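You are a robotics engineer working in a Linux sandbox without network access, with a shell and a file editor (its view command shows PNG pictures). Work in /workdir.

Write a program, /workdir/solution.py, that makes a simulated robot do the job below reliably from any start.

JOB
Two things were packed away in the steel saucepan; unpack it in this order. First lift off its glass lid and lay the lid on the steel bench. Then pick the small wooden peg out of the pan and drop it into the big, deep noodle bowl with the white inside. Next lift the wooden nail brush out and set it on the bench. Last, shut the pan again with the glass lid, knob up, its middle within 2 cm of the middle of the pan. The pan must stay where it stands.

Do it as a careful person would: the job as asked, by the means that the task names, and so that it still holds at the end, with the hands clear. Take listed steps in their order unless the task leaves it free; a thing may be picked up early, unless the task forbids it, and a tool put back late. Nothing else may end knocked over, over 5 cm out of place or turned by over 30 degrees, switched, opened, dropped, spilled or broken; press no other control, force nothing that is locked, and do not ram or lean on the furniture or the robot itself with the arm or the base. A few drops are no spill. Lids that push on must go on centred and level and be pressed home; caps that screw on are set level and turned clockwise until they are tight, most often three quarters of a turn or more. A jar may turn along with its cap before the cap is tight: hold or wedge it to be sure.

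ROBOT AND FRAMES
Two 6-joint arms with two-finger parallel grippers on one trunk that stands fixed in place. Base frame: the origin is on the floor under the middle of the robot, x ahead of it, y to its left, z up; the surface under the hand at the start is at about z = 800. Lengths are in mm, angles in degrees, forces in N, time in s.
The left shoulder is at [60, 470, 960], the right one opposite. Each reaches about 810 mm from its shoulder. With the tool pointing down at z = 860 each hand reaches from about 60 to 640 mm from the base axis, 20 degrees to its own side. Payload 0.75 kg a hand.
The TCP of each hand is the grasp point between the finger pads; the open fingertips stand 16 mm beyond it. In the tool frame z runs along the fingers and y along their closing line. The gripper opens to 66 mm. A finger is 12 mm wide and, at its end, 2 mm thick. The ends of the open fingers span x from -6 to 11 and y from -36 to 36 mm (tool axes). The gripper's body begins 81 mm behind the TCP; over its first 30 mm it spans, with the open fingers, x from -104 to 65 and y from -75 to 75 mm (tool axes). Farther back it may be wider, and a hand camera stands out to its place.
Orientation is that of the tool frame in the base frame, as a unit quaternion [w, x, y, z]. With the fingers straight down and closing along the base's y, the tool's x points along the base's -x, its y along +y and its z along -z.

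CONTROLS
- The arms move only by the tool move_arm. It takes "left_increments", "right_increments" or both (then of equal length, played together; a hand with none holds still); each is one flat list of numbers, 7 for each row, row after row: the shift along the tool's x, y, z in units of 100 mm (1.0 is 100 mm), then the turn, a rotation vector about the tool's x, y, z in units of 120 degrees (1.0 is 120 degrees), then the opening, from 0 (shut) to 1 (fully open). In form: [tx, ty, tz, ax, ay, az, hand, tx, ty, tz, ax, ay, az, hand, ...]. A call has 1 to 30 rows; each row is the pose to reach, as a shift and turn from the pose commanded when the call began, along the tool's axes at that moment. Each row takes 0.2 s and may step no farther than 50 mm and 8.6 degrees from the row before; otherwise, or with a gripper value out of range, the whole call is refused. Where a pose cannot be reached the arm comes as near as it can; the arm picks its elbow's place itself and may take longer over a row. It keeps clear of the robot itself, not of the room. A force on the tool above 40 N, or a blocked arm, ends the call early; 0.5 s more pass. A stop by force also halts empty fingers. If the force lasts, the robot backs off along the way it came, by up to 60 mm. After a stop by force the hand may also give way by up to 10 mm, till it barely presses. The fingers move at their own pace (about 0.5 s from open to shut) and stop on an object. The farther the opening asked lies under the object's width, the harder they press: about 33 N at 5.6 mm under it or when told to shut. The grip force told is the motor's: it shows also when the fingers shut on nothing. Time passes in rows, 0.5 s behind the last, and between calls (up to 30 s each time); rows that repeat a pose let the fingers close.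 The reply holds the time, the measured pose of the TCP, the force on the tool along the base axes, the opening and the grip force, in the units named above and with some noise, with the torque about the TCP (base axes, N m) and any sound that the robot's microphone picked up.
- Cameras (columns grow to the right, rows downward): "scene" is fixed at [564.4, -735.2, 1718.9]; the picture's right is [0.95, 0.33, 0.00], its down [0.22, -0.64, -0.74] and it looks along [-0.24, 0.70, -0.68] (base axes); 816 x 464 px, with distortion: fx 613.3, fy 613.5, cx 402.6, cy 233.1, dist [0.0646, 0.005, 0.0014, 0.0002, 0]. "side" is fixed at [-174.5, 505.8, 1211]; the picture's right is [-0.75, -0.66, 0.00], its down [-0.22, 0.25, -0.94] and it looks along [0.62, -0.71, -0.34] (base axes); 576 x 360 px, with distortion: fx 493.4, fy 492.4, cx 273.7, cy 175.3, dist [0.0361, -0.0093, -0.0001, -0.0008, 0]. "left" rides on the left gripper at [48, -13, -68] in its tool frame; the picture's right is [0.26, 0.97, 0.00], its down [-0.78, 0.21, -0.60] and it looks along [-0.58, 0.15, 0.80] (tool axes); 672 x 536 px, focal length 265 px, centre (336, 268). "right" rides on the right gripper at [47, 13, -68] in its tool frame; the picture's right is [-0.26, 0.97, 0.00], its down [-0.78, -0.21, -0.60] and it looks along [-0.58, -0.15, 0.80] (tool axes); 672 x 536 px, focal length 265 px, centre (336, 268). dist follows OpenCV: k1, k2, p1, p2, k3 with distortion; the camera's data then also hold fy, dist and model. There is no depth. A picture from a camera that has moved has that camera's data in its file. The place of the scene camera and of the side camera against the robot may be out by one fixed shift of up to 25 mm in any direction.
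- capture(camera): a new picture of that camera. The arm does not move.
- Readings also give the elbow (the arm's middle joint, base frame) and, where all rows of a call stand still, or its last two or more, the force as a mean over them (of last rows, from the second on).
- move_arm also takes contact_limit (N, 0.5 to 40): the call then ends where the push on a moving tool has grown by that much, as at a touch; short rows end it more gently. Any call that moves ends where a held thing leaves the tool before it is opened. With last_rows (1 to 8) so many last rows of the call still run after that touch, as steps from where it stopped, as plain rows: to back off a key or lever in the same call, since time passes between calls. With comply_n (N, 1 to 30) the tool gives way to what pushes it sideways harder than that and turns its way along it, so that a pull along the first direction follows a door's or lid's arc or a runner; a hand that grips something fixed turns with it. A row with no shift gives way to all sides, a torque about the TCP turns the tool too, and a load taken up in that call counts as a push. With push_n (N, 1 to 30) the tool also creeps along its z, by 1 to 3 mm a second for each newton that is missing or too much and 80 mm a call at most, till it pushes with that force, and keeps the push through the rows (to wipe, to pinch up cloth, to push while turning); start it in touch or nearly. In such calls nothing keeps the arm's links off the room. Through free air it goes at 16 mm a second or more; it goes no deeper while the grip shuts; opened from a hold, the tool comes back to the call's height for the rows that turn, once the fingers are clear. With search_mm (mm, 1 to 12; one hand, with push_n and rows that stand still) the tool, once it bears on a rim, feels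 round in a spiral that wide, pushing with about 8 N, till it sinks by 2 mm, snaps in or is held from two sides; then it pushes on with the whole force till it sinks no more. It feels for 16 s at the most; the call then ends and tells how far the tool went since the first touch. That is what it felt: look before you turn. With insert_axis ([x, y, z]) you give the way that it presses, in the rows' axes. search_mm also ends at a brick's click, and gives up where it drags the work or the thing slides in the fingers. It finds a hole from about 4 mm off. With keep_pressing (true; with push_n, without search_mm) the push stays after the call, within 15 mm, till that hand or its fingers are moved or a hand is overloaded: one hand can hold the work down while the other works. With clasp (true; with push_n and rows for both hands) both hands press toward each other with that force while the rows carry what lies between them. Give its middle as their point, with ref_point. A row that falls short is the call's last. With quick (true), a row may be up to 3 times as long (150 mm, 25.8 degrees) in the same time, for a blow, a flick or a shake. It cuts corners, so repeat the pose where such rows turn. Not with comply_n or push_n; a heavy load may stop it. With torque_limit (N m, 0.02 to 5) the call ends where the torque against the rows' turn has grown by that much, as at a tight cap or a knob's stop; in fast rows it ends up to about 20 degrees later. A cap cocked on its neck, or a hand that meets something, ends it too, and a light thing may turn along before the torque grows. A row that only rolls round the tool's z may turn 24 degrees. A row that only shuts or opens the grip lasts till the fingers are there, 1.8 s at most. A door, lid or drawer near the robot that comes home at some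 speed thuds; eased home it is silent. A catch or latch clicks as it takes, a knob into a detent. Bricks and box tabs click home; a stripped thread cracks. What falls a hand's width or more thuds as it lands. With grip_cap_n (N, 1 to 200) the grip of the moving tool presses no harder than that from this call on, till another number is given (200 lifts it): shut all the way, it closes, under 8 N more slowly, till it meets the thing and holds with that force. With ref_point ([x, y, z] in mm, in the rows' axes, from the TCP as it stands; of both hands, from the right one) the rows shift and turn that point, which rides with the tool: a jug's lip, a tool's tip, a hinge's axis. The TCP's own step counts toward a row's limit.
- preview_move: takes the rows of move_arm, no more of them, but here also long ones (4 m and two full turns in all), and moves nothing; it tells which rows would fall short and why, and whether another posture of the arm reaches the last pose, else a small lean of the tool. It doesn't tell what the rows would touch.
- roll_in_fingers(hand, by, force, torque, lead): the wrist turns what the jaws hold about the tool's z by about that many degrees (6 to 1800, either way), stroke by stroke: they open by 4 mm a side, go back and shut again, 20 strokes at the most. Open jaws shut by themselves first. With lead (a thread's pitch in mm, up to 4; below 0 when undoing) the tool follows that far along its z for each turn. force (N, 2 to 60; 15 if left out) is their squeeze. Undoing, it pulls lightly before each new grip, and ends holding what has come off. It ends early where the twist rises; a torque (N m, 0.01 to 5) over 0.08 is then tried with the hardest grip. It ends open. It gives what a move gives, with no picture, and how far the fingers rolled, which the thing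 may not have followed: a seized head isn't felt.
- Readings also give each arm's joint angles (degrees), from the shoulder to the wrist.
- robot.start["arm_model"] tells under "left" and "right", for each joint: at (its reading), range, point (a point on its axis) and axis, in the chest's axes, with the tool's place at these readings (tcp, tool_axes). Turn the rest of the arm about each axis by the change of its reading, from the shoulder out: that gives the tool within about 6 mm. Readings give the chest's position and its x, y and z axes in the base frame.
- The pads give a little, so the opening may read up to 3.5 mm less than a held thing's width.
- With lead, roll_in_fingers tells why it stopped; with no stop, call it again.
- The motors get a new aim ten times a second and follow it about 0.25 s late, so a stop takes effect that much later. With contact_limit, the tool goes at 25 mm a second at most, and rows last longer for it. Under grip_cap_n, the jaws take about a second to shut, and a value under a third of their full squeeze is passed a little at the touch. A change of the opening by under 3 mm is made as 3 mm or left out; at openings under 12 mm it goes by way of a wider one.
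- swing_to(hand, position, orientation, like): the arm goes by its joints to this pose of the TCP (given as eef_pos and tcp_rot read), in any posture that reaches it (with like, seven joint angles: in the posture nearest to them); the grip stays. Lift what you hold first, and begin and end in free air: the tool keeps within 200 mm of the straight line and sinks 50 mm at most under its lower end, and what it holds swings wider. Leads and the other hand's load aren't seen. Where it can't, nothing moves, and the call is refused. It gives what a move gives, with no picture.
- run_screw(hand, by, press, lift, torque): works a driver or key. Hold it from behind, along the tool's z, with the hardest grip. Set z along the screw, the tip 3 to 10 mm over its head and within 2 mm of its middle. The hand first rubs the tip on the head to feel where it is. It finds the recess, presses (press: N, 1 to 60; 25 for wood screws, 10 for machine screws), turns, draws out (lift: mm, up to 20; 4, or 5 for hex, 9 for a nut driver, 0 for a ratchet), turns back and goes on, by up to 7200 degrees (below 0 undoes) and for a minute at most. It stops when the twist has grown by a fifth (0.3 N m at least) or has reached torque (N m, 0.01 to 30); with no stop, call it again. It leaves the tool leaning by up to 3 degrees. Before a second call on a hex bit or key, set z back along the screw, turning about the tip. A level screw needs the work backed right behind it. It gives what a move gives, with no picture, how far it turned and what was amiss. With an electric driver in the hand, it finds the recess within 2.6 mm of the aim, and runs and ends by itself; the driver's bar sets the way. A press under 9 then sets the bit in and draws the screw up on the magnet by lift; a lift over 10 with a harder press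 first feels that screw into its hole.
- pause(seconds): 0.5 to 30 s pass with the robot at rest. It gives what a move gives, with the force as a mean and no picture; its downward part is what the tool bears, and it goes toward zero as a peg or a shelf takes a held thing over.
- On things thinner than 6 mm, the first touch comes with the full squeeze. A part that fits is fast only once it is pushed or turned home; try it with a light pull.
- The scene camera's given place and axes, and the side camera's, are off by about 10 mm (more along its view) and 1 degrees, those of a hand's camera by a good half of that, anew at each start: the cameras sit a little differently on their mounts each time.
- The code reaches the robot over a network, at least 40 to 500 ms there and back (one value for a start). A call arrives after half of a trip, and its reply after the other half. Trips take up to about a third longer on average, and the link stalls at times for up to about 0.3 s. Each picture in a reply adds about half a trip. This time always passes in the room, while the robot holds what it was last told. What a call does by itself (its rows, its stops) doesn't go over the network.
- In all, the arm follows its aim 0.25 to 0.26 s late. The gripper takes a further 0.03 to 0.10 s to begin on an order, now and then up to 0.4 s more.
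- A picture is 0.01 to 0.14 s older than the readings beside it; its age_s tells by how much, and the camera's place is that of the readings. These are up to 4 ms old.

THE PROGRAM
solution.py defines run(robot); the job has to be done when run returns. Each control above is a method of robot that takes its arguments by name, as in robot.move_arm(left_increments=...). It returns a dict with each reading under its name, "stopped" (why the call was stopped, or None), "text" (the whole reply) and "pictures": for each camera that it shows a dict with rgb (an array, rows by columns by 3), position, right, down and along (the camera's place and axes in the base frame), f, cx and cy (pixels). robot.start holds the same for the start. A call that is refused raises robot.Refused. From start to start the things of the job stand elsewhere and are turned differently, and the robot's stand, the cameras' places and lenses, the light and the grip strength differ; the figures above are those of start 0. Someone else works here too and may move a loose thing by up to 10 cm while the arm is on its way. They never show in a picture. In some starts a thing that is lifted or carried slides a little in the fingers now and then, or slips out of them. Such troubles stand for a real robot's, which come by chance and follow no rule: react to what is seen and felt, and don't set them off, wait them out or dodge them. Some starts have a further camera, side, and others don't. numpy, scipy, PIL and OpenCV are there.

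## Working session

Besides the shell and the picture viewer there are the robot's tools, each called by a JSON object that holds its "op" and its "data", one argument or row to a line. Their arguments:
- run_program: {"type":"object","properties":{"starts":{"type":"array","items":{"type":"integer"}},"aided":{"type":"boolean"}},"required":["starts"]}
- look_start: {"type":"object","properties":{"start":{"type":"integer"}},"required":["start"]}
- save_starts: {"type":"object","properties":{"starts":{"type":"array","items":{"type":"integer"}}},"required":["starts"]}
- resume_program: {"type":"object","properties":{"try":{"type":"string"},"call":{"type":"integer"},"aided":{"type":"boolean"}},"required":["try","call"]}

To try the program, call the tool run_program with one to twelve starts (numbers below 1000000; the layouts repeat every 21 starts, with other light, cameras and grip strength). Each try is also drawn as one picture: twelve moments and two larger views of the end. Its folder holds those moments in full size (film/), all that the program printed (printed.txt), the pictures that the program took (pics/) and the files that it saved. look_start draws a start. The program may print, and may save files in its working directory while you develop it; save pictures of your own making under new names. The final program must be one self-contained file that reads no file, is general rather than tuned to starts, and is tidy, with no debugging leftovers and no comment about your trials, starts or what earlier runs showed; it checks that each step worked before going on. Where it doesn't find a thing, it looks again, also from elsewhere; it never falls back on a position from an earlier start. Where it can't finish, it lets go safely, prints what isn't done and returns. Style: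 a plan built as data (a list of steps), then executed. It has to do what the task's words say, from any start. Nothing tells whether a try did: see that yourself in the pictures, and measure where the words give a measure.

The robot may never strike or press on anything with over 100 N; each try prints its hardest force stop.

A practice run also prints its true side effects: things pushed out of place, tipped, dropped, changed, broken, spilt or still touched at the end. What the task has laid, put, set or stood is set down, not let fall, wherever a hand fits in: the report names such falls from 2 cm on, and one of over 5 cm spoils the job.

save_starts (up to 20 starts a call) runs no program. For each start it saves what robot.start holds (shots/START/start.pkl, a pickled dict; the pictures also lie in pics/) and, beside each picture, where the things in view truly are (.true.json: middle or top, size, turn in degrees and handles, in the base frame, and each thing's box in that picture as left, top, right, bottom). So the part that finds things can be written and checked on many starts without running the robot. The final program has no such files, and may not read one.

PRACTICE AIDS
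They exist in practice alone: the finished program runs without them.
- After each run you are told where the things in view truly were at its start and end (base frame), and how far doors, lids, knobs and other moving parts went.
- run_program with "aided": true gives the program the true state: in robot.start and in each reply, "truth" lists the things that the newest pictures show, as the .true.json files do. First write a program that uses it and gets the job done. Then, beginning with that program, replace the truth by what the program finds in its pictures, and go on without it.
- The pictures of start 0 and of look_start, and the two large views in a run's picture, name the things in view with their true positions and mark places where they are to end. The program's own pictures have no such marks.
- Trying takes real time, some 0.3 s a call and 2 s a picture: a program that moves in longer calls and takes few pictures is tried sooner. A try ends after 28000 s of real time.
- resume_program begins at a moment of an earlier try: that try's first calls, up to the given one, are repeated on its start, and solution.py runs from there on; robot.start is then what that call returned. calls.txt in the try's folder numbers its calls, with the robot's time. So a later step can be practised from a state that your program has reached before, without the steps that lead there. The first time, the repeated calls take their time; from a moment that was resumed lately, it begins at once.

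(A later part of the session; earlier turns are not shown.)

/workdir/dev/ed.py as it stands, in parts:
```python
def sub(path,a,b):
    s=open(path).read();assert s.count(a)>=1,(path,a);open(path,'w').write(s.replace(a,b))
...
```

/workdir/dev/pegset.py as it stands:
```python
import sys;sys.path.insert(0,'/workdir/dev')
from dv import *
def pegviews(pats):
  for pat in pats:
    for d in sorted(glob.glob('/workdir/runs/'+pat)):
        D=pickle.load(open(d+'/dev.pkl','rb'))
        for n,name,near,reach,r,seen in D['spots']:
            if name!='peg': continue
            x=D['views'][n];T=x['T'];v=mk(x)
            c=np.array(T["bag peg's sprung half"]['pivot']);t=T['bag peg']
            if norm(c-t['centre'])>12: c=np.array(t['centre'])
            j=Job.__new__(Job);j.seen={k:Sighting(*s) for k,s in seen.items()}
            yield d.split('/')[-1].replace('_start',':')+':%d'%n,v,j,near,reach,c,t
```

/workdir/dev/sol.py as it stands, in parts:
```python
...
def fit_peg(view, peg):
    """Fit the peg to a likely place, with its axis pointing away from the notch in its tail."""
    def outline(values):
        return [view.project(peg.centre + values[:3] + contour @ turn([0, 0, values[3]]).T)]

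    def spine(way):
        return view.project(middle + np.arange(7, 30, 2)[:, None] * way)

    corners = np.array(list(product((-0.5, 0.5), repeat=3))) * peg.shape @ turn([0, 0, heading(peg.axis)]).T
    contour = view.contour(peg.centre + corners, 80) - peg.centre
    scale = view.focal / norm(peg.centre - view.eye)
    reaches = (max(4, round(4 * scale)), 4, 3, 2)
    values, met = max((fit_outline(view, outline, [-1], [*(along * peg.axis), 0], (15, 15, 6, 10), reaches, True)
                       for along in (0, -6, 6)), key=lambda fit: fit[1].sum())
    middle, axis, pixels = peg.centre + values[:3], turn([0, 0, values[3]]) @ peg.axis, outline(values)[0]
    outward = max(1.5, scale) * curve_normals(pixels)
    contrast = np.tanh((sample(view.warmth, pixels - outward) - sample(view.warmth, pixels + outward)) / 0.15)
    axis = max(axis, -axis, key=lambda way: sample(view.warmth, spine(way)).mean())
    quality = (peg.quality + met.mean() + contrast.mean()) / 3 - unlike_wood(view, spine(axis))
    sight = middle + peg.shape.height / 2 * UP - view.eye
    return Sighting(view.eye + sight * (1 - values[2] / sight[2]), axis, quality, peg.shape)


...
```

```bash
cd /workdir && cat src/10_geometry.py src/20_pictures.py src/30_round.py src/50_arm.py
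```

```text
"""Unpack the saucepan: lid to the bench, peg into the bowl, brush to the bench, lid back on.

Lengths are in mm and angles in degrees, in the base frame unless said otherwise.
"""
from collections import namedtuple
from itertools import dropwhile, product

import cv2
import numpy as np
from scipy.ndimage import map_coordinates, maximum_filter
from scipy.spatial.transform import Rotation

BENCH_Z = 800.0
UP = np.array([0.0, 0.0, 1.0])


# ---------------------------------------------------------------- geometry

def norm(vector):
    return float(np.linalg.norm(vector))


def unit(vectors):
    return vectors / (np.linalg.norm(vectors, axis=-1, keepdims=True) + 1e-9)


def apart(a, b):
    """Distance between two points as seen from above."""
    return norm(np.subtract(a[:2], b[:2]))


def at_height(point, z):
    return np.array([point[0], point[1], z], float)


def turn(vector):
    return Rotation.from_rotvec(vector, degrees=True).as_matrix()


def turn_vector(matrix):
    return Rotation.from_matrix(matrix).as_rotvec(degrees=True)


def angle_between(a, b):
    return float(np.degrees(np.arctan2(norm(np.cross(a, b)), np.dot(a, b))))


def turn_between(a, b):
    """The shortest turn that takes direction a to direction b."""
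    return turn(unit(np.cross(a, b)) * angle_between(a, b))


def heading(vector):
    return float(np.degrees(np.arctan2(vector[1], vector[0])))


def direction(yaw):
    return np.array([np.cos(np.radians(yaw)), np.sin(np.radians(yaw)), 0.0])


def wrap(angle):
    return (angle + 180) % 360 - 180


# ---------------------------------------------------------------- pictures

# Where a thing was seen, which way it points, how well the picture fits it (0 to 1), and in what shape.
Sighting = namedtuple("Sighting", "centre axis quality shape", defaults=[None])


def sample(image, pixels):
    return map_coordinates(image, [pixels[..., 1], pixels[..., 0]], order=1, mode="nearest")


def curve_normals(curve):
    tangent = unit(np.gradient(curve, axis=0))
    return np.c_[tangent[:, 1], -tangent[:, 0]]


class View:
    """A hand camera's picture with the camera's place and its right, down and along axes."""

    def __init__(self, picture, eye, axes):
        self.eye, self.axes = eye, axes
        self.focal = picture["f"]
        self.centre = np.array([picture["cx"], picture["cy"]]) - 0.5
        rgb = cv2.GaussianBlur(np.asarray(picture["rgb"], np.float32), (0, 0), 0.8) + 20
        self.light = np.log(rgb.mean(axis=2))
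        tints = (np.log(rgb[..., 0] / rgb[..., channel]) for channel in (1, 2))
        self.redness, self.warmth = (tint - np.median(tint) for tint in tints)  # against the steel all around
        self.clear = np.zeros_like(self.light)
        self.clear[3:-3, 3:-3] = 1

    def project(self, points):
        local = (points - self.eye) @ self.axes.T
        return local[..., :2] / np.maximum(local[..., 2:], 1.0) * self.focal + self.centre

    def hide(self, polygon):
        """Leave out of account what lies behind a polygon in space."""
        corners = [np.clip(self.project(polygon), -9999, 9999).astype(np.int32)]
        cv2.fillPoly(self.clear, corners, 0)
        cv2.polylines(self.clear, corners, True, 0, 7)

    def contour(self, points, count):
        """Points all round the outline of a convex body."""
        hull = cv2.convexHull(self.project(points).astype(np.float32), returnPoints=False).ravel()
        loop = points[np.r_[hull, hull[0]]]
        run = np.r_[0, np.cumsum(np.linalg.norm(np.diff(self.project(loop), axis=0), axis=1))]
        return np.transpose([np.interp(np.arange(count) / count * run[-1], run, values) for values in loop.T])

    def shows(self, points):
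        return sample(self.clear, self.project(points)) > 0.5


class TopView:
    """A square of a level plane around a point, resampled from a view."""

    def __init__(self, view, middle, reach, cell):
        steps = np.arange(-round(reach / cell), round(reach / cell) + 1) * cell
        x, y = np.meshgrid(steps, steps)
        self.points = middle + np.dstack([x, y, np.zeros_like(x)])
        self.pixels = np.clip(view.project(self.points), -9, 9999).astype(np.float32)
        self.clear = self.of(view.clear) > 0.99

    def of(self, image):
        return cv2.remap(image, self.pixels, None, cv2.INTER_LINEAR, borderMode=cv2.BORDER_REPLICATE)


def nearest_edges(image, pixels, normals, signs, reach):
    """Offsets along the normals to the likeliest edges, and where there is one.

    A sign of 1 asks for an edge that brightens along the normal, -1 darkens, 0 either.
    """
    steps = np.arange(-reach - 1.5, reach + 1.51, 0.5)
    profile = sample(image, pixels[:, None] + steps[:, None] * normals[:, None])
    slope = (profile[:, 4:] - profile[:, :-4]) / 2
    slope = np.where(signs[:, None] == 0, abs(slope), slope * signs[:, None])
    before, here, after, steps = slope[:, :-2], slope[:, 1:-1], slope[:, 2:], steps[3:-3]
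    merit = (here >= before) * (here > after) * (here > 0.02) * np.minimum(here, 0.06 + 0.1 * here)
    merit *= np.exp(-0.5 * (steps / reach) ** 2)
    best = np.arange(len(pixels)), merit.argmax(axis=1)
    bend = np.minimum(before[best] - 2 * here[best] + after[best], -1e-9)
    found = merit[best] > 0
    return np.where(found, steps[best[1]] + (before[best] - after[best]) / bend / 4, 0.0), found


def fit_outline(view, outline, signs, values, spread, reaches, by_colour=False):
    """Tune values till the pixel curves outline(values) lie on the picture's edges.

    The values are expected within spread of zero. Also tells which curve points met an edge.
    """
    values, spread = np.array(values, float), np.asarray(spread, float)
    for reach in reaches:
        curves = outline(values)
        pixels = np.vstack(curves)
        normals = np.vstack([curve_normals(curve) for curve in curves])
        offsets, found = nearest_edges(view.warmth if by_colour else view.light, pixels, normals,
                                       np.repeat(signs, [len(curve) for curve in curves]), reach)
        found &= sample(view.clear, pixels) > 0.5
        effect = np.stack([((np.vstack(outline(values + step)) - pixels) * normals).sum(axis=1) / 0.05
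                           for step in 0.05 * np.eye(len(values))], axis=1)
        misses = offsets
        for _ in range(5):
            weighted = effect.T * found / (1 + (misses / max(0.7, reach / 3)) ** 2)
            change = np.linalg.solve(weighted @ effect + np.diag(4 / spread ** 2),
                                     weighted @ offsets - 4 * values / spread ** 2)
            misses = offsets - effect @ change
        values += change
    return values, found & (abs(misses) < 1.5)


# ---------------------------------------------------------------- round things

# A ring of a round thing: its radius, its height over the first ring, the rounding of its
# edge, and 1 where it is darker than what surrounds it.
Ring = namedtuple("Ring", "radius height rounding sign")

LID_RINGS = (Ring(14.0, 0.0, 6.1, 1), Ring(89.3, -42.0, 0.0, 0), Ring(81.3, -38.8, 0.0, 0))
PAN_RINGS = (Ring(82.3, 0.0, 0.0, 0), Ring(87.3, 87.2, 1.5, 0))
BOWL_RINGS = (Ring(92.0, 0.0, 1.5, 0),)

SPOKES = np.array([direction(yaw) for yaw in range(0, 360, 5)])


def ring_outline(ring, centre, axis, eye):
    """Points of a ring's outline as seen from the eye."""
    spokes = SPOKES @ turn_between(UP, axis).T
    core = centre + ring.height * axis + ring.radius * spokes
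    along = np.roll(spokes, -len(spokes) // 4, axis=0)
    return (core + ring.rounding * unit(np.cross(along, eye - core)))[::-1]


def ring_candidates(view, ring, near, reach, count):
    """The likeliest centres of a level ring within reach of a point, at about its height."""
    radius = ring.radius + ring.rounding
    cell = max(1.0, (view.eye[2] - near[2]) / 160)
    top = TopView(view, near, reach + 1.2 * radius, cell)
    down, right = np.gradient(cv2.GaussianBlur(top.of(view.light), (0, 0), 0.7))
    slope = right + 1j * down
    order, full = (1, 0.15) if ring.sign else (2, 0.04)
    field = np.exp(1j * order * np.angle(slope)) * np.minimum(abs(slope) / full, 1) * top.clear
    span = np.arange(-int(1.2 * radius / cell) - 2, int(1.2 * radius / cell) + 3)
    spot = span + 1j * span[:, None]
    votes = []
    for scale in (0.94, 0.97, 1.0, 1.03, 1.06):
        band = np.exp(-0.5 * ((abs(spot) - scale * radius / cell) / 1.2) ** 2)
        kernel = np.exp(1j * order * np.angle(spot)) * band / band.sum()
        votes.append(sum(cv2.filter2D(part(field).copy(), -1, part(kernel).copy(), borderType=cv2.BORDER_CONSTANT)
                         for part in (np.real, np.imag)))
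    votes = np.max(votes, axis=0) * (np.linalg.norm(top.points - near, axis=2) <= reach)
    peaks = (votes == maximum_filter(votes, int(12 / cell) | 1)) & (votes > 0.1)
    return top.points[peaks][np.argsort(-votes[peaks])[:count]]


def fit_round(view, rings, centre, axis, lean):
    """Fit a round thing whose first ring is near the centre; its axis may be off by the lean."""
    def outline(values, parts=rings):
        pose = centre + values[:3], turn([*values[3:], 0]) @ axis
        return [view.project(ring_outline(ring, *pose, view.eye)) for ring in parts]

    signs = [ring.sign for ring in rings]
    first, _ = fit_outline(view, lambda values: outline(values, rings[:1]), signs[:1], np.zeros(5),
                           (20, 20, 6, 2, 2), (12, 8, 5, 3))
    tilts = [np.zeros(3)] + [tilt * direction(yaw) for tilt in range(5, lean + 1, 5) for yaw in range(0, 360, 300 // tilt)]
    reach = max(7, round(6 * view.focal / (norm(centre - view.eye) + 30)))
    fits = []
    for tilt in tilts:
        values, met = fit_outline(view, outline, signs, [*first[:3], *tilt[:2]], (20, 20, 8, lean, lean),
                                  (reach, 7, 5, 3, 2))
        shown = sample(view.clear, np.array(outline(values))).sum(axis=1)
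        shares = met.reshape(len(rings), -1).sum(axis=1) / np.maximum(shown, 0.4 * len(SPOKES))
        quality = (shares.mean() + shares.min()) / 2
        fits.append(Sighting(centre + values[:3], turn([*values[3:], 0]) @ axis, quality, rings))
    return max(fits, key=lambda fit: fit.quality)


def find_round(view, rings, near, reach, lean):
    """Fits of a round thing whose first ring is within reach of a point, at about its height."""
    return [fit_round(view, rings, centre, UP, lean) for centre in ring_candidates(view, rings[0], near, reach, 3)]


def is_white_inside(view, bowl):
    inside = np.vstack([bowl.centre + radius * SPOKES for radius in (40, 55, 70, 82)])
    light = sample(view.light, view.project(inside[view.shows(inside)]))
    return len(light) > 60 and np.median(light) > np.log(130)


# ---------------------------------------------------------------- arms

class Setback(Exception):
    """An attempt went wrong in a way that another attempt may mend."""


class Unfinished(Exception):
    """A step cannot be done."""


FULL_GAP, EMPTY_GAP = 66.0, 4.0
TIP = np.array([2.5, 0.0, 16.0])  # between the fingertips, in the tool frame
WRIST = np.array([0.0, 0.0, -200.0])
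ARM_LENGTH = 606.0  # from shoulder to wrist
WRIST_REACH = 550.0  # farther from the shoulder, joint friction reads as a large force
DOWN = np.diag([-1.0, 1.0, -1.0])
JOINTS = [0, 1, 3, 4, 5, 6]
JOINT_LAG = np.radians([0.05, 0.65, 0.45, 0.1, 0.25, 0.15])  # by which friction holds a joint back


def hand_rotation(yaw, pointing=-UP):
    """The tool turned by yaw from closing along y, then leant till it points the given way."""
    return turn_between(-UP, pointing) @ turn([0, 0, yaw]) @ DOWN


def hand_yaw(rotation):
    return heading(-turn_between(rotation[:, 2], -UP) @ rotation[:, 0])


def on_fingers(points, gap):
    """Points given from one finger's inner face, placed on each of the fingers in the tool frame."""
    return [(np.array(points, float) + [0, gap / 2, 0]) * [1, side, 1] for side in (-1, 1)]


def finger_edges(gap):
    """The edges of the fingers that stand out against the background in the hand's camera."""
    ends = [[[13.8, 14.5, -14], [7.3, 2.5, 16]], [[7.3, 0, 16], [-2.3, 0, 16]], [[-2.3, 0, 16], [-16, 3.7, -24]]]
    return [np.linspace(*edge, count)[1:-1] for finger in on_fingers(ends, gap)
            for edge, count in zip(finger, (26, 11, 26))]


def finger_shadows(gap):
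    return on_fingers([[16, 19, -25], [7.3, 2.5, 16], [7.3, 0, 16], [-2.3, 0, 16],
                       [-26, 6, -54], [10, 50, -60], [22, 40, -40]], gap)


def hand_hull(gap):
    """Points on the outside of the fingers, the gripper's body, its bracket and its camera."""
    fingers = on_fingers([[7, 3, 16], [-3, 3, 16], [14, 15, -14], [-13, 15, -14], [-13, 0, -14], [21, 26, -45],
                          [-23, 26, -45], [22, 28, -62], [-25, 28, -62], [22, 28, -78], [-25, 28, -78]], gap)
    body = on_fingers([[30, 75, -81], [0, 75, -81], [-30, 75, -81], [-70, 25, -85], [-104, 25, -95],
                       [56, 22, -64], [65, 22, -81]], 0)
    return np.vstack(fingers + body)


def in_short_steps(pose, aims):
    """The aims that follow on a pose, with more of them between where one row would not get there."""
    for aim in aims:
        shift, twist = aim[0] - pose[0], turn_vector(aim[1] @ pose[1].T)
        count = int(max(norm(shift) / 48, norm(twist) / 8.2)) + 1
        for share in np.arange(1, count + 1) / count:
            yield pose[0] + share * shift, turn(share * twist) @ pose[1]
        pose = aim


class Arm:
    """One arm with its gripper and camera."""

    def __init__(self, robot, side):
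        self.robot, self.side = robot, side
        start, model = robot.start, robot.start["arm_model"][side]
        chest = np.array(start["chest position"])
        self.pivots = np.array(model["point"])[JOINTS] + chest
        self.hinges = unit(np.array(model["axis"])[JOINTS])
        self.home = np.array(model["tcp"]) + chest, Rotation.from_matrix(np.transpose(model["tool_axes"])).as_matrix()
        self.shoulder = self.pivots[1]
        self.outward = np.sign(self.shoulder[1])
        self.zero, self.lag, self.tilt = np.array(model["at"])[JOINTS], np.zeros(6), np.zeros(3)
        self.read(start)
        self.gap_asked = min(self.gap, FULL_GAP)
        self.holding = None
        mirror = np.diag([1.0, self.outward, 1.0])
        axes = [[0.2562, 0.9666, 0.0], [-0.7757, 0.2054, -0.5968], [-0.5769, 0.153, 0.8024]]
        self.stated_mount = (mirror @ [47.6, -12.7, -68.0],
                             np.diag([self.outward, 1.0, 1.0]) @ Rotation.from_matrix(axes).as_matrix() @ mirror)
        self.mount, self.mount_quality = self.stated_mount, 0.0
        if side in start["pictures"]:
            self.calibrate(start["pictures"][side])

    # Kinematics, with the joint angles counted from those at the start.

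    def pose_at(self, joints):
        rotation, shift, hinges, pivots = np.eye(3), np.zeros(3), [], []
        for hinge, pivot, bend in zip(self.hinges, self.pivots, turn(self.hinges * np.degrees(joints)[:, None])):
            hinges.append(rotation @ hinge)
            pivots.append(rotation @ pivot + shift)
            rotation, shift = rotation @ bend, shift + rotation @ (pivot - bend @ pivot)
        position = rotation @ self.home[0] + shift
        jacobian = np.hstack([np.cross(hinges, position - np.array(pivots)), hinges]).T
        return position, rotation @ self.home[1], jacobian

    def joints_for(self, position, rotation, joints):
        for _ in range(6):
            here, turned, jacobian = self.pose_at(joints)
            miss = np.r_[position - here, np.radians(turn_vector(rotation @ turned.T))]
            joints = joints + np.clip(np.linalg.lstsq(jacobian, miss, rcond=None)[0], -0.2, 0.2)
        return joints

    def bearing(self, point):
        return heading(point - self.shoulder)

    def overreach(self, positions, rotations):
        return np.linalg.norm(positions + rotations @ WRIST - self.shoulder, axis=-1) - WRIST_REACH

    def strain(self, positions, rotations):
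        """How far tool poses overstretch the arm, and bend its wrist too little or too much."""
        wrist = positions + rotations @ WRIST - self.shoulder
        span = np.linalg.norm(wrist, axis=-1)
        forearm = np.arcsin(wrist[..., 2] / span) - np.arccos(np.minimum(span / ARM_LENGTH, 1))
        tool = np.arctan2(rotations[..., 2, 2], (rotations[..., :2, 2] * unit(wrist[..., :2])).sum(axis=-1))
        return np.maximum(span - WRIST_REACH, 0) + np.maximum(abs(np.degrees(forearm - tool) - 70) - 50, 0)

    def askew(self, position):
        """The turn from how the hand is read to how it truly stands."""
        return turn(turn([0, 0, self.bearing(position)]) @ self.tilt)

    def true_up(self, seen, true):
        """Learn the hand's tilt from a direction as its camera saw it and as it truly is."""
        self.tilt += turn_vector(turn_between(seen, true)) @ turn([0, 0, self.bearing(self.position)])
        self.rotation = self.askew(self.position) @ self.pose_at(self.joints)[1]

    # Moving.

    def read(self, reply):
        rotation = Rotation.from_quat(np.roll(reply[f"{self.side}_tcp_rot"], -1)).as_matrix()
        self.position = np.array(reply[f"{self.side}_eef_pos"], float)
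        self.rotation = self.askew(self.position) @ rotation
        self.force = np.array(reply[f"{self.side}_ft_force"], float)
        self.gap = reply[f"{self.side}_finger_gap"]
        rough = np.radians(np.array(reply[f"{self.side}_joint angles"])[JOINTS] - self.zero)
        self.joints = self.joints_for(self.position, rotation, rough)

    def aim(self):
        """The pose that the arm is being told to hold."""
        return self.pose_at(self.joints + self.lag)[:2]

    def play(self, aims):
        """Command one pose after the other."""
        position, rotation = self.aim()
        aims = list(in_short_steps((position, rotation), aims))
        for first in range(0, len(aims), 30):
            rows = [[*(rotation.T @ (there - position) / 100), *(turn_vector(rotation.T @ turned) / 120),
                     self.gap_asked / FULL_GAP] for there, turned in aims[first:first + 30]]
            reply = self.robot.move_arm(**{f"{self.side}_increments": np.ravel(rows).tolist()})
            position, rotation = aims[first:first + 30][-1]
            self.read(reply)
            self.lag = np.clip(self.joints_for(position, rotation, self.joints) - self.joints, -0.1, 0.1)
            if reply["stopped"] or any("out of reach" in name for name in reply):
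                self.lag = np.zeros(6)
            if reply["stopped"]:
                raise Setback(reply["stopped"])

    def move(self, position, rotation=None, speed=200.0):
        """Go in a straight line, leading each joint by what friction will hold it back."""
        rotation = self.rotation if rotation is None else rotation
        yaws = [self.bearing(place) + wrap(hand_yaw(turned) - self.bearing(place))
                for place, turned in ((self.position, self.rotation), (position, rotation))]
        swing = abs(yaws[1] - yaws[0]) + angle_between(self.rotation[:, 2], rotation[:, 2])
        count = int(np.ceil(1.25 * max(norm(position - self.position) / (0.2 * speed), swing / 6.5, 0.1)))
        joints, lag, run, aims = self.joints, self.lag, np.zeros(6), []
        for time in np.arange(1, count + 1) / count:
            share = time * (0.5 + 1.5 * time - time ** 2)
            pointing = unit(self.rotation[:, 2] * (1 - share) + rotation[:, 2] * share)
            there = self.position + share * (position - self.position)
            turned = self.askew(there).T @ hand_rotation(yaws[0] + share * (yaws[1] - yaws[0]), pointing)
            step = self.joints_for(there, turned, joints) - joints
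            way = np.sign(step)
            needed = way * np.clip(way * lag, JOINT_LAG, JOINT_LAG + 0.012)
            lag = lag + np.clip((needed - lag) * np.minimum(abs(step) / 0.003, 1), -0.025, 0.025)
            run = np.where(run * step > 0, run + step, step)
            joints = joints + step
            lead = self.pose_at(joints)[2] @ lag
            aims.append((there + lead[:3], turn(np.degrees(lead[3:])) @ turned))
        self.play(aims + aims[-1:])
        sliding = np.sign(run) * (run + self.joints - joints) > 0.004
        self.lag = np.where(sliding, np.sign(run) * JOINT_LAG, self.lag)

    def settle(self, position, rotation=None, speed=200.0, within=2.0):
        """Move, and correct till the readings agree."""
        rotation = self.rotation if rotation is None else rotation
        for _ in range(4):
            self.move(position, rotation, speed)
            if norm(position - self.position) <= within:
                break

    def nudge(self, shift):
        position, rotation = self.aim()
        self.play([(position + shift, rotation)] * 2)

    def touch_down(self, goal, way=-UP):
        """Creep along a way to the goal. Where the hand stalls on something before, ease off and tell so."""
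        step = 2.5
        left, forces = [np.dot(goal - self.position, way)], [self.force[2]]
        while left[-1] > step / 2 and len(left) * step < left[0] + 30:
            aside = goal - self.position - left[-1] * way
            self.nudge(step * way + np.clip(aside / 2, -1, 1))
            left.append(np.dot(goal - self.position, way))
            forces.append(self.force[2])
            if len(left) > 2:
                stall = 2 * step - (left[-3] - left[-1])
                if forces[-1] > 22 or (stall > 2.5 and forces[-1] > max(10, forces[-3] + 4)):
                    self.play([self.pose_at(self.joints)[:2]] * 2)
                    return True
        return False

    def set_gap(self, gap):
        self.gap_asked = min(gap, FULL_GAP)
        self.play([self.aim()] * 3)

    # Seeing.

    def calibrate(self, picture):
        """Find how the camera sits on the hand from where the open fingers show in its picture."""
        if self.gap < FULL_GAP - 2 or self.mount_quality > 0.95:
            return
        eye, axes = self.stated_mount
        view, edges, signs = View(picture, eye, axes), finger_edges(self.gap), np.repeat([1, -1], 3)
        outward = np.vstack([3 * sign * curve_normals(view.project(edge)) for edge, sign in zip(edges, signs)])
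        shifts = np.array(list(product(np.arange(-18, 18.1, 1.5), repeat=3)))
        pixels = view.project(np.vstack(edges) - shifts[:, None])
        contrast = np.clip(sample(view.light, pixels + outward) - sample(view.light, pixels - outward), -0.4, 0.4)

        def outline(values):
            return [view.project(eye + (edge - eye - values[:3]) @ turn(values[3:]).T) for edge in edges]

        values, met = fit_outline(view, outline, signs, [*shifts[contrast.mean(axis=1).argmax()], 0, 0, 0],
                                  (30, 30, 30, 1.5, 1.5, 1.5), (8, 5, 3, 2))
        if met.mean() > max(self.mount_quality, 0.6):
            self.mount, self.mount_quality = (eye + values[:3], axes @ turn(values[3:])), met.mean()

    def look(self):
        picture = self.robot.capture(camera=self.side)["pictures"][self.side]
        self.calibrate(picture)
        stated = Rotation.from_matrix([picture["right"], picture["down"], picture["along"]]).as_matrix()
        rotation = stated.T @ self.stated_mount[1]
        position = picture["position"] - rotation @ self.stated_mount[0]
        rotation = self.askew(position) @ rotation
        view = View(picture, position + rotation @ self.mount[0], self.mount[1] @ rotation.T)
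        for shadow in finger_shadows(self.gap):
            view.hide(position + shadow @ rotation.T)
        return view
```

```bash
cd /workdir && cat build.sh dev/pegs.py dev/pegshow.py dev/ed.py; cat dev/tail.py
```

```text
#!/bin/bash
# build.sh final | dev [hook]
cd /workdir; cat src/*.py > dev/sol.py
if [ "$1" = final ]; then cp dev/sol.py solution.py; else cat dev/sol.py dev/tail.py $2 > solution.py; fi
python3 -c "import ast;ast.parse(open('solution.py').read())"
import sys;sys.path.insert(0,'/workdir/dev')
from pegset import *
G=[];B=[];S=[]
for name,v,j,near,reach,c,t in pegviews(sys.argv[1:]):
    F=sorted(find_peg(v,j.floor_under(near),reach),key=lambda f:-f.quality)
    ok=lambda f:norm(np.cross(unit(f.centre-5*UP-v.eye),c-v.eye))<18
    g=[f for f in F if ok(f)];b=[f for f in F if not ok(f)];side=60<t['tilt']<120
    if g: (S if side else G).append((round(float(g[0].quality),2),name,'E'*(g[0].shape==PEG_ON_EDGE)+'!'*bool(b and b[0].quality>g[0].quality)))
    if b: B.append((round(float(b[0].quality),2),name,'E'*(b[0].shape==PEG_ON_EDGE),*b[0].centre[:2].astype(int).tolist()))
print('side',S);print('flat',len(G),sorted(G)[:6],[g for g in G if g[2]]);print('false',sorted(B)[::-1][:8])
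import sys;sys.path.insert(0,'/workdir/dev')
from pegset import *
want=sys.argv[1:];ims=[]
for name,v,j,near,reach,c,t in pegviews(sorted({'%s_start%s'%tuple(w.split(':')[:2]) for w in want})):
    if name not in want: continue
    F=sorted(find_peg(v,j.floor_under(near),reach),key=lambda f:-f.quality)[:2]
    m=F[0].centre;p=v.project(m);r=265*70/((m-v.eye)@v.axes[2]);k=150/r
    im=cv2.warpAffine(v.raw,np.array([[k,0,150-p[0]*k],[0,k,150-p[1]*k]]),(300,300),flags=cv2.INTER_CUBIC)
    for f,col in zip(F,((0,255,0),(0,0,255))):
        n=np.cross(UP,f.axis);b=f.shape
        poly(im,(v.project(np.array([f.centre+i*36*f.axis+j*b.width/2*n for i,j in((1,1),(1,-1),(-1,-1),(-1,1))]))-p)*k+150,col,closed=True)
    ims.append(lab(im,name+' '+' '.join('%.2f'%f.quality+'E'*(f.shape!=PEG) for f in F)))
save('/workdir/v/a.png',sheet(ims,4))
def sub(path,a,b):
    s=open(path).read();assert s.count(a)>=1,(path,a);open(path,'w').write(s.replace(a,b))
def between(path,a,b,new):
    s=open(path).read();i=s.index(a);j=s.index(b,i);open(path,'w').write(s[:i]+new+s[j:])
G,P,R,W,A,J=['/workdir/src/'+n+'.py' for n in('10_geometry','20_pictures','30_round','40_wood','50_arm','60_job')]


# ======== development wrapper
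import pickle, traceback, sys, io
np.set_printoptions(precision=2, suppress=True, linewidth=200)
_NAMES={'lid':'saucepan lid','pan':'saucepan','peg':'bag peg','brush':'nail brush','bowl':'noodle bowl'}
class _Spy:
    def __init__(s,r):
        s.r=r;s.start=r.start;s.Refused=r.Refused;s.log=[('start',{},r.start)];s.T={};s.t=r.start.get('time',0);s.spots=[];s.views=[];s.note(r.start)
    def note(s,r):
        for t in r.get('truth') or []: s.T[t['name']]=t
        s.t=r.get('time',s.t)
    def __getattr__(s,n):
        def f(**k):
            r=getattr(s.r,n)(**k);s.log.append((n,k,{a:b for a,b in r.items() if a!='pictures'}));s.note(r)
            for l in r['text'].split('\n'):
                if not l.startswith(('left_','right_','time','chest','taken','stops so','left joints','right joints')): print('   !!',s.t,l[:260])
            return r
        return f
def _true(T,name):
    t=T.get(_NAMES[name])
    if not t: return None
    if name=='lid': return np.array(t['handles'][0])+[0,0,1]
    c=np.array(t['centre'])
    if name=='pan': return at_height(c-79.6*direction(t['yaw']),809)
    if name=='peg': return np.array(T["bag peg's sprung half"]['pivot'])+[0,0,5]
    if name=='bowl': return at_height(c,885)
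    return c+[0,0,17]
_pl=lambda r:(*r[:3],r[3] if type(r[3])==int else None)
_run=run
def run(robot):
    spy=_Spy(robot);out=io.StringIO();so=sys.stdout;sys.stdout=out
    def wrapm(cls,n,after=None,before=None):
        f=getattr(cls,n)
        def g(*a,**k):
            if before: before(*a,**k)
            r=f(*a,**k)
            if after: after(r,*a,**k)
            return r
        setattr(cls,n,g)
    def vinit(r,v,pic,*a): v.raw=pic['rgb']
    wrapm(View,'__init__',vinit)
    def look(v,arm,*a):
        v.n=len(spy.views);spy.views.append(dict(png=cv2.imencode('.png',v.raw)[1],eye=v.eye,axes=v.axes,clear=np.packbits(v.clear>.5),side=arm.side,pos=arm.position,rot=arm.rotation,gap=arm.gap,holding=arm.holding,T=dict(spy.T),t=spy.t))
    wrapm(Arm,'look',look)
    def spot(r,job,v,name,near,reach,*a,**k):
        t=_true(spy.T,name);spy.spots.append((v.n,name,near,reach,r and _pl(r),{a:_pl(b) for a,b in job.seen.items()}))
        print('  %.0fs v%d spot'%(spy.t,v.n),name,'eye',v.eye.round(),*(['NONE true',t] if r is None else [r.centre.round(1),r.axis,'q%.2f'%r.quality+({ON_BACK:' BACK',ON_SIDE:' SIDE',PEG_ON_EDGE:' EDGE'}.get(r.shape,'')),'' if t is None else 'err %s'%(r.centre-t).round(1)]))
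    wrapm(Job,'spot',spot)
    wrapm(Arm,'move',lambda r,a,p,*x,**k:print('      mv',a.side[0],'%.0fs'%spy.t,np.round(p),'miss',(a.position-p).round(1),'yaw %.0f lean %.0f'%(hand_yaw(a.rotation),angle_between(a.rotation[:,2],-UP)),'F',a.force,'gap',a.gap))
    wrapm(Arm,'nudge',lambda r,a,s:print('      nd',s,a.position,'F',a.force,'gap',a.gap))
    wrapm(Arm,'touch_down',lambda r,a,*x,**k:print('  touch',r,a.position))
    wrapm(Arm,'set_gap',lambda r,a,g,*x,**k:print('  gap',g,'->',a.gap,a.position,'yaw %.0f lean %.0f'%(hand_yaw(a.rotation),angle_between(a.rotation[:,2],-UP)),'F',a.force))
    for n in('bench_spot','relay_spot','place_of'): wrapm(Job,n,lambda r,*a,n=n,**k:print('  v%d'%(len(spy.views)-1),n,r))
    wrapm(Job,'withdraw',lambda r,j:print('mounts',[((a.mount[0]-a.stated_mount[0]).round(1),round(float(a.mount_quality),2)) for a in j.arms]))
    wrapm(Arm,'true_up',lambda r,a,*x:print('  tilt',a.side,a.tilt))
    fr=fit_round
    def fr2(v,rings,*a,**k):
        r=fr(v,rings,*a,**k)
        if sys._getframe(1).f_code.co_name not in('find_round','<listcomp>'): print('    v%d fit'%v.n,len(rings),r.centre.round(1),r.axis,'q%.2f'%r.quality)
        return r
    globals()['fit_round']=fr2
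    if '_hook' in globals(): _hook(spy,wrapm)
    try: _run(spy)
    except Exception: print('CRASH',traceback.format_exc())
    finally:
        sys.stdout=so;open('trace.txt','w').write(out.getvalue())
        pickle.dump(dict(log=spy.log[1:],views=spy.views,spots=spy.spots),open('dev.pkl','wb'))
        print('\n'.join(l[:110] for l in out.getvalue().split('\n') if l!='Trying again: x' and l.startswith(('CRASH','Trying','Stopped','Not done','The '))))
```

```bash
cd /workdir && cat dev/pegset.py; time python3 dev/pegs.py '028*' '027*' && python3 dev/pegshow.py 028:119:24 028:119:25 028:119:26 028:113:25 028:113:27 027:36:35 027:36:40 028:120:24
```

```text
import sys;sys.path.insert(0,'/workdir/dev')
from dv import *
def pegviews(pats):
  for pat in pats:
    for d in sorted(glob.glob('/workdir/runs/'+pat)):
        D=pickle.load(open(d+'/dev.pkl','rb'))
        for n,name,near,reach,r,seen in D['spots']:
            if name!='peg': continue
            x=D['views'][n];T=x['T'];v=mk(x)
            c=np.array(T["bag peg's sprung half"]['pivot']);t=T['bag peg']
            if norm(c-t['centre'])>12: c=np.array(t['centre'])
            j=Job.__new__(Job);j.seen={k:Sighting(*s) for k,s in seen.items()}
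            yield d.split('/')[-1].replace('_start',':')+':%d'%n,v,j,near,reach,c,t
side []
flat 87 [(0.47, '028:119:25', ''), (0.54, '028:113:25', ''), (0.56, '027:36:35', ''), (0.58, '028:113:27', 'E'), (0.6, '028:119:26', ''), (0.61, '027:36:40', '')] [(0.58, '028:113:27', 'E')]
false [(0.47, '028:115:25', '', 461, -88), (0.46, '028:115:20', '', 322, 147), (0.46, '027:37:32', '', 325, 200), (0.46, '027:37:30', '', 322, 198), (0.44, '028:113:29', '', 416, -54), (0.44, '028:111:21', '', 370, 144), (0.44, '028:111:20', '', 374, 144), (0.44, '028:105:20', '', 321, 147)]
real	1m39.866s
user	1m54.119s
sys	0m7.033s
```

View /workdir/v/a.png

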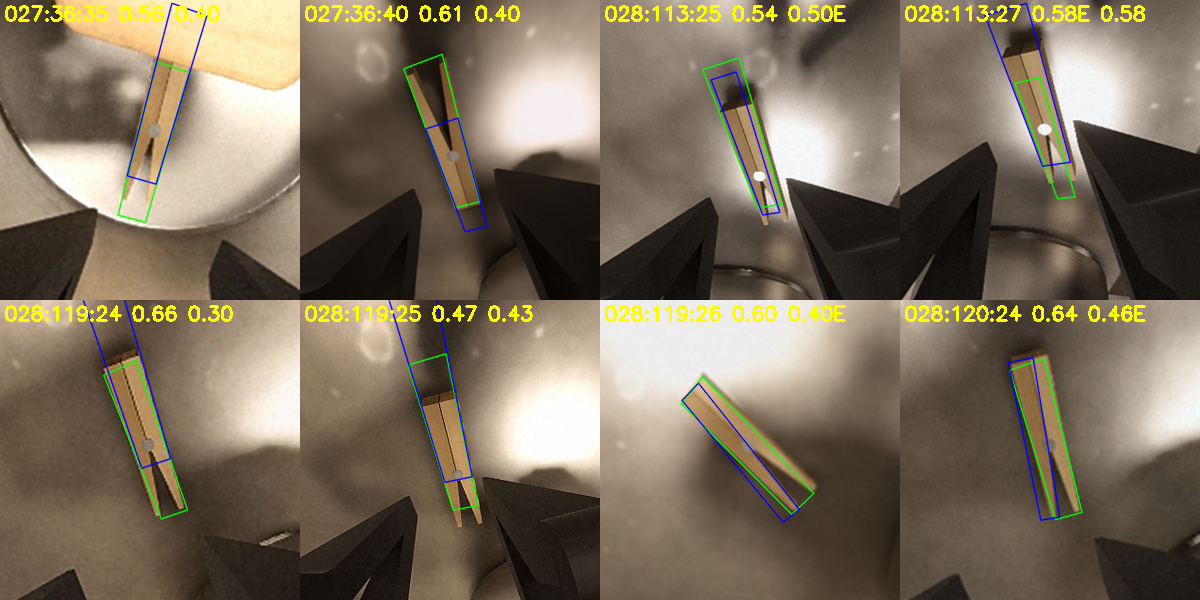

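```bash
cd /workdir && cp -r src src_v4 && python3 - <<'E'
import sys;sys.path.insert(0,'dev')
from ed import *
sub(W,"for along in (0, -6, 6)), key","for along in (0, -6, 6, -12, 12)), key")
sub(R,"np.median(light) > np.log(130)","np.median(light) > min(np.log(130), np.median(view.light) + np.log(1.4))")
E
./build.sh dev; cat dev/dv.py | head -40;  python3 dev/pegshow.py 028:119:24 028:119:25 028:119:26 028:113:25 028:113:27 027:36:35 027:36:40 028:120:24; time python3 dev/pegs.py '028*' '027*'
```

```text
import sys;sys.path.insert(0,'/workdir/dev')
from common import *
import sol
from sol import *
np.set_printoptions(precision=2, suppress=True, linewidth=200)
BARS=dict(peg=PEG,brush=Bar(95,36,34))
def rd(r): return sorted(glob.glob("/workdir/runs/%03d_start%s"%(r if type(r)==tuple else (r,"*"))))[0]
def dev(r): return pickle.load(open(rd(r)+'/dev.pkl','rb'))
def mk(d):
    rgb=cv2.imdecode(d['png'],1);v=View(dict(rgb=rgb,f=d.get('f',265),cx=336,cy=268),d['eye'],d['axes'])
    v.clear=np.unpackbits(d['clear'])[:rgb.shape[0]*rgb.shape[1]].reshape(rgb.shape[:2]).astype(np.float32);v.raw=rgb;v.d=d
    return v
def draw(v,im,name,s,col=(0,255,0)):
    if s is None: return
    c,a=s[0],s[1]
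    if name in('lid','pan','bowl'):
        for r in dict(lid=LID_RINGS,pan=PAN_RINGS,bowl=BOWL_RINGS)[name]:
            for p in v.project(ring_outline(r,c,a,v.eye)): cv2.circle(im,tuple(np.clip(p,-999,9999).round().astype(int)),1,col,-1)
    elif name=='brush' and len(s)>3 and type(s[3])==int:
        R=brush_rotation(heading(a),s[3])
        for P,k in((WOOD,col),(BRISTLES,(0,255,255))): poly(im,cv2.convexHull(v.project(c-17*UP+P@R.T).astype(np.float32))[:,0],k,closed=True)
    else:
        b=BARS[name];n=np.cross(UP,a)
        poly(im,v.project(np.array([c+i*b.length/2*a+j*b.width/2*n for i,j in((1,1),(1,-1),(-1,-1),(-1,1))])),col,closed=True)
def lab(im,t): cv2.putText(im,str(t),(4,20),0,.65,(255,255,0),2);return im
side []
flat 87 [(0.56, '027:36:35', ''), (0.6, '028:119:26', ''), (0.61, '027:36:40', ''), (0.63, '028:119:27', ''), (0.64, '028:120:24', ''), (0.66, '027:35:34', '')] []
false [(0.47, '028:115:25', '', 461, -88), (0.47, '027:37:31', '', 320, 199), (0.46, '028:115:20', '', 325, 147), (0.44, '028:111:21', '', 370, 144), (0.43, '028:113:27', '', 416, -53), (0.42, '028:113:21', '', 429, 148), (0.41, '028:120:18', '', 327, 197), (0.41, '028:113:25', '', 416, -56)]
real	1m58.590s
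user	2m14.712s
sys	0m7.145s
```

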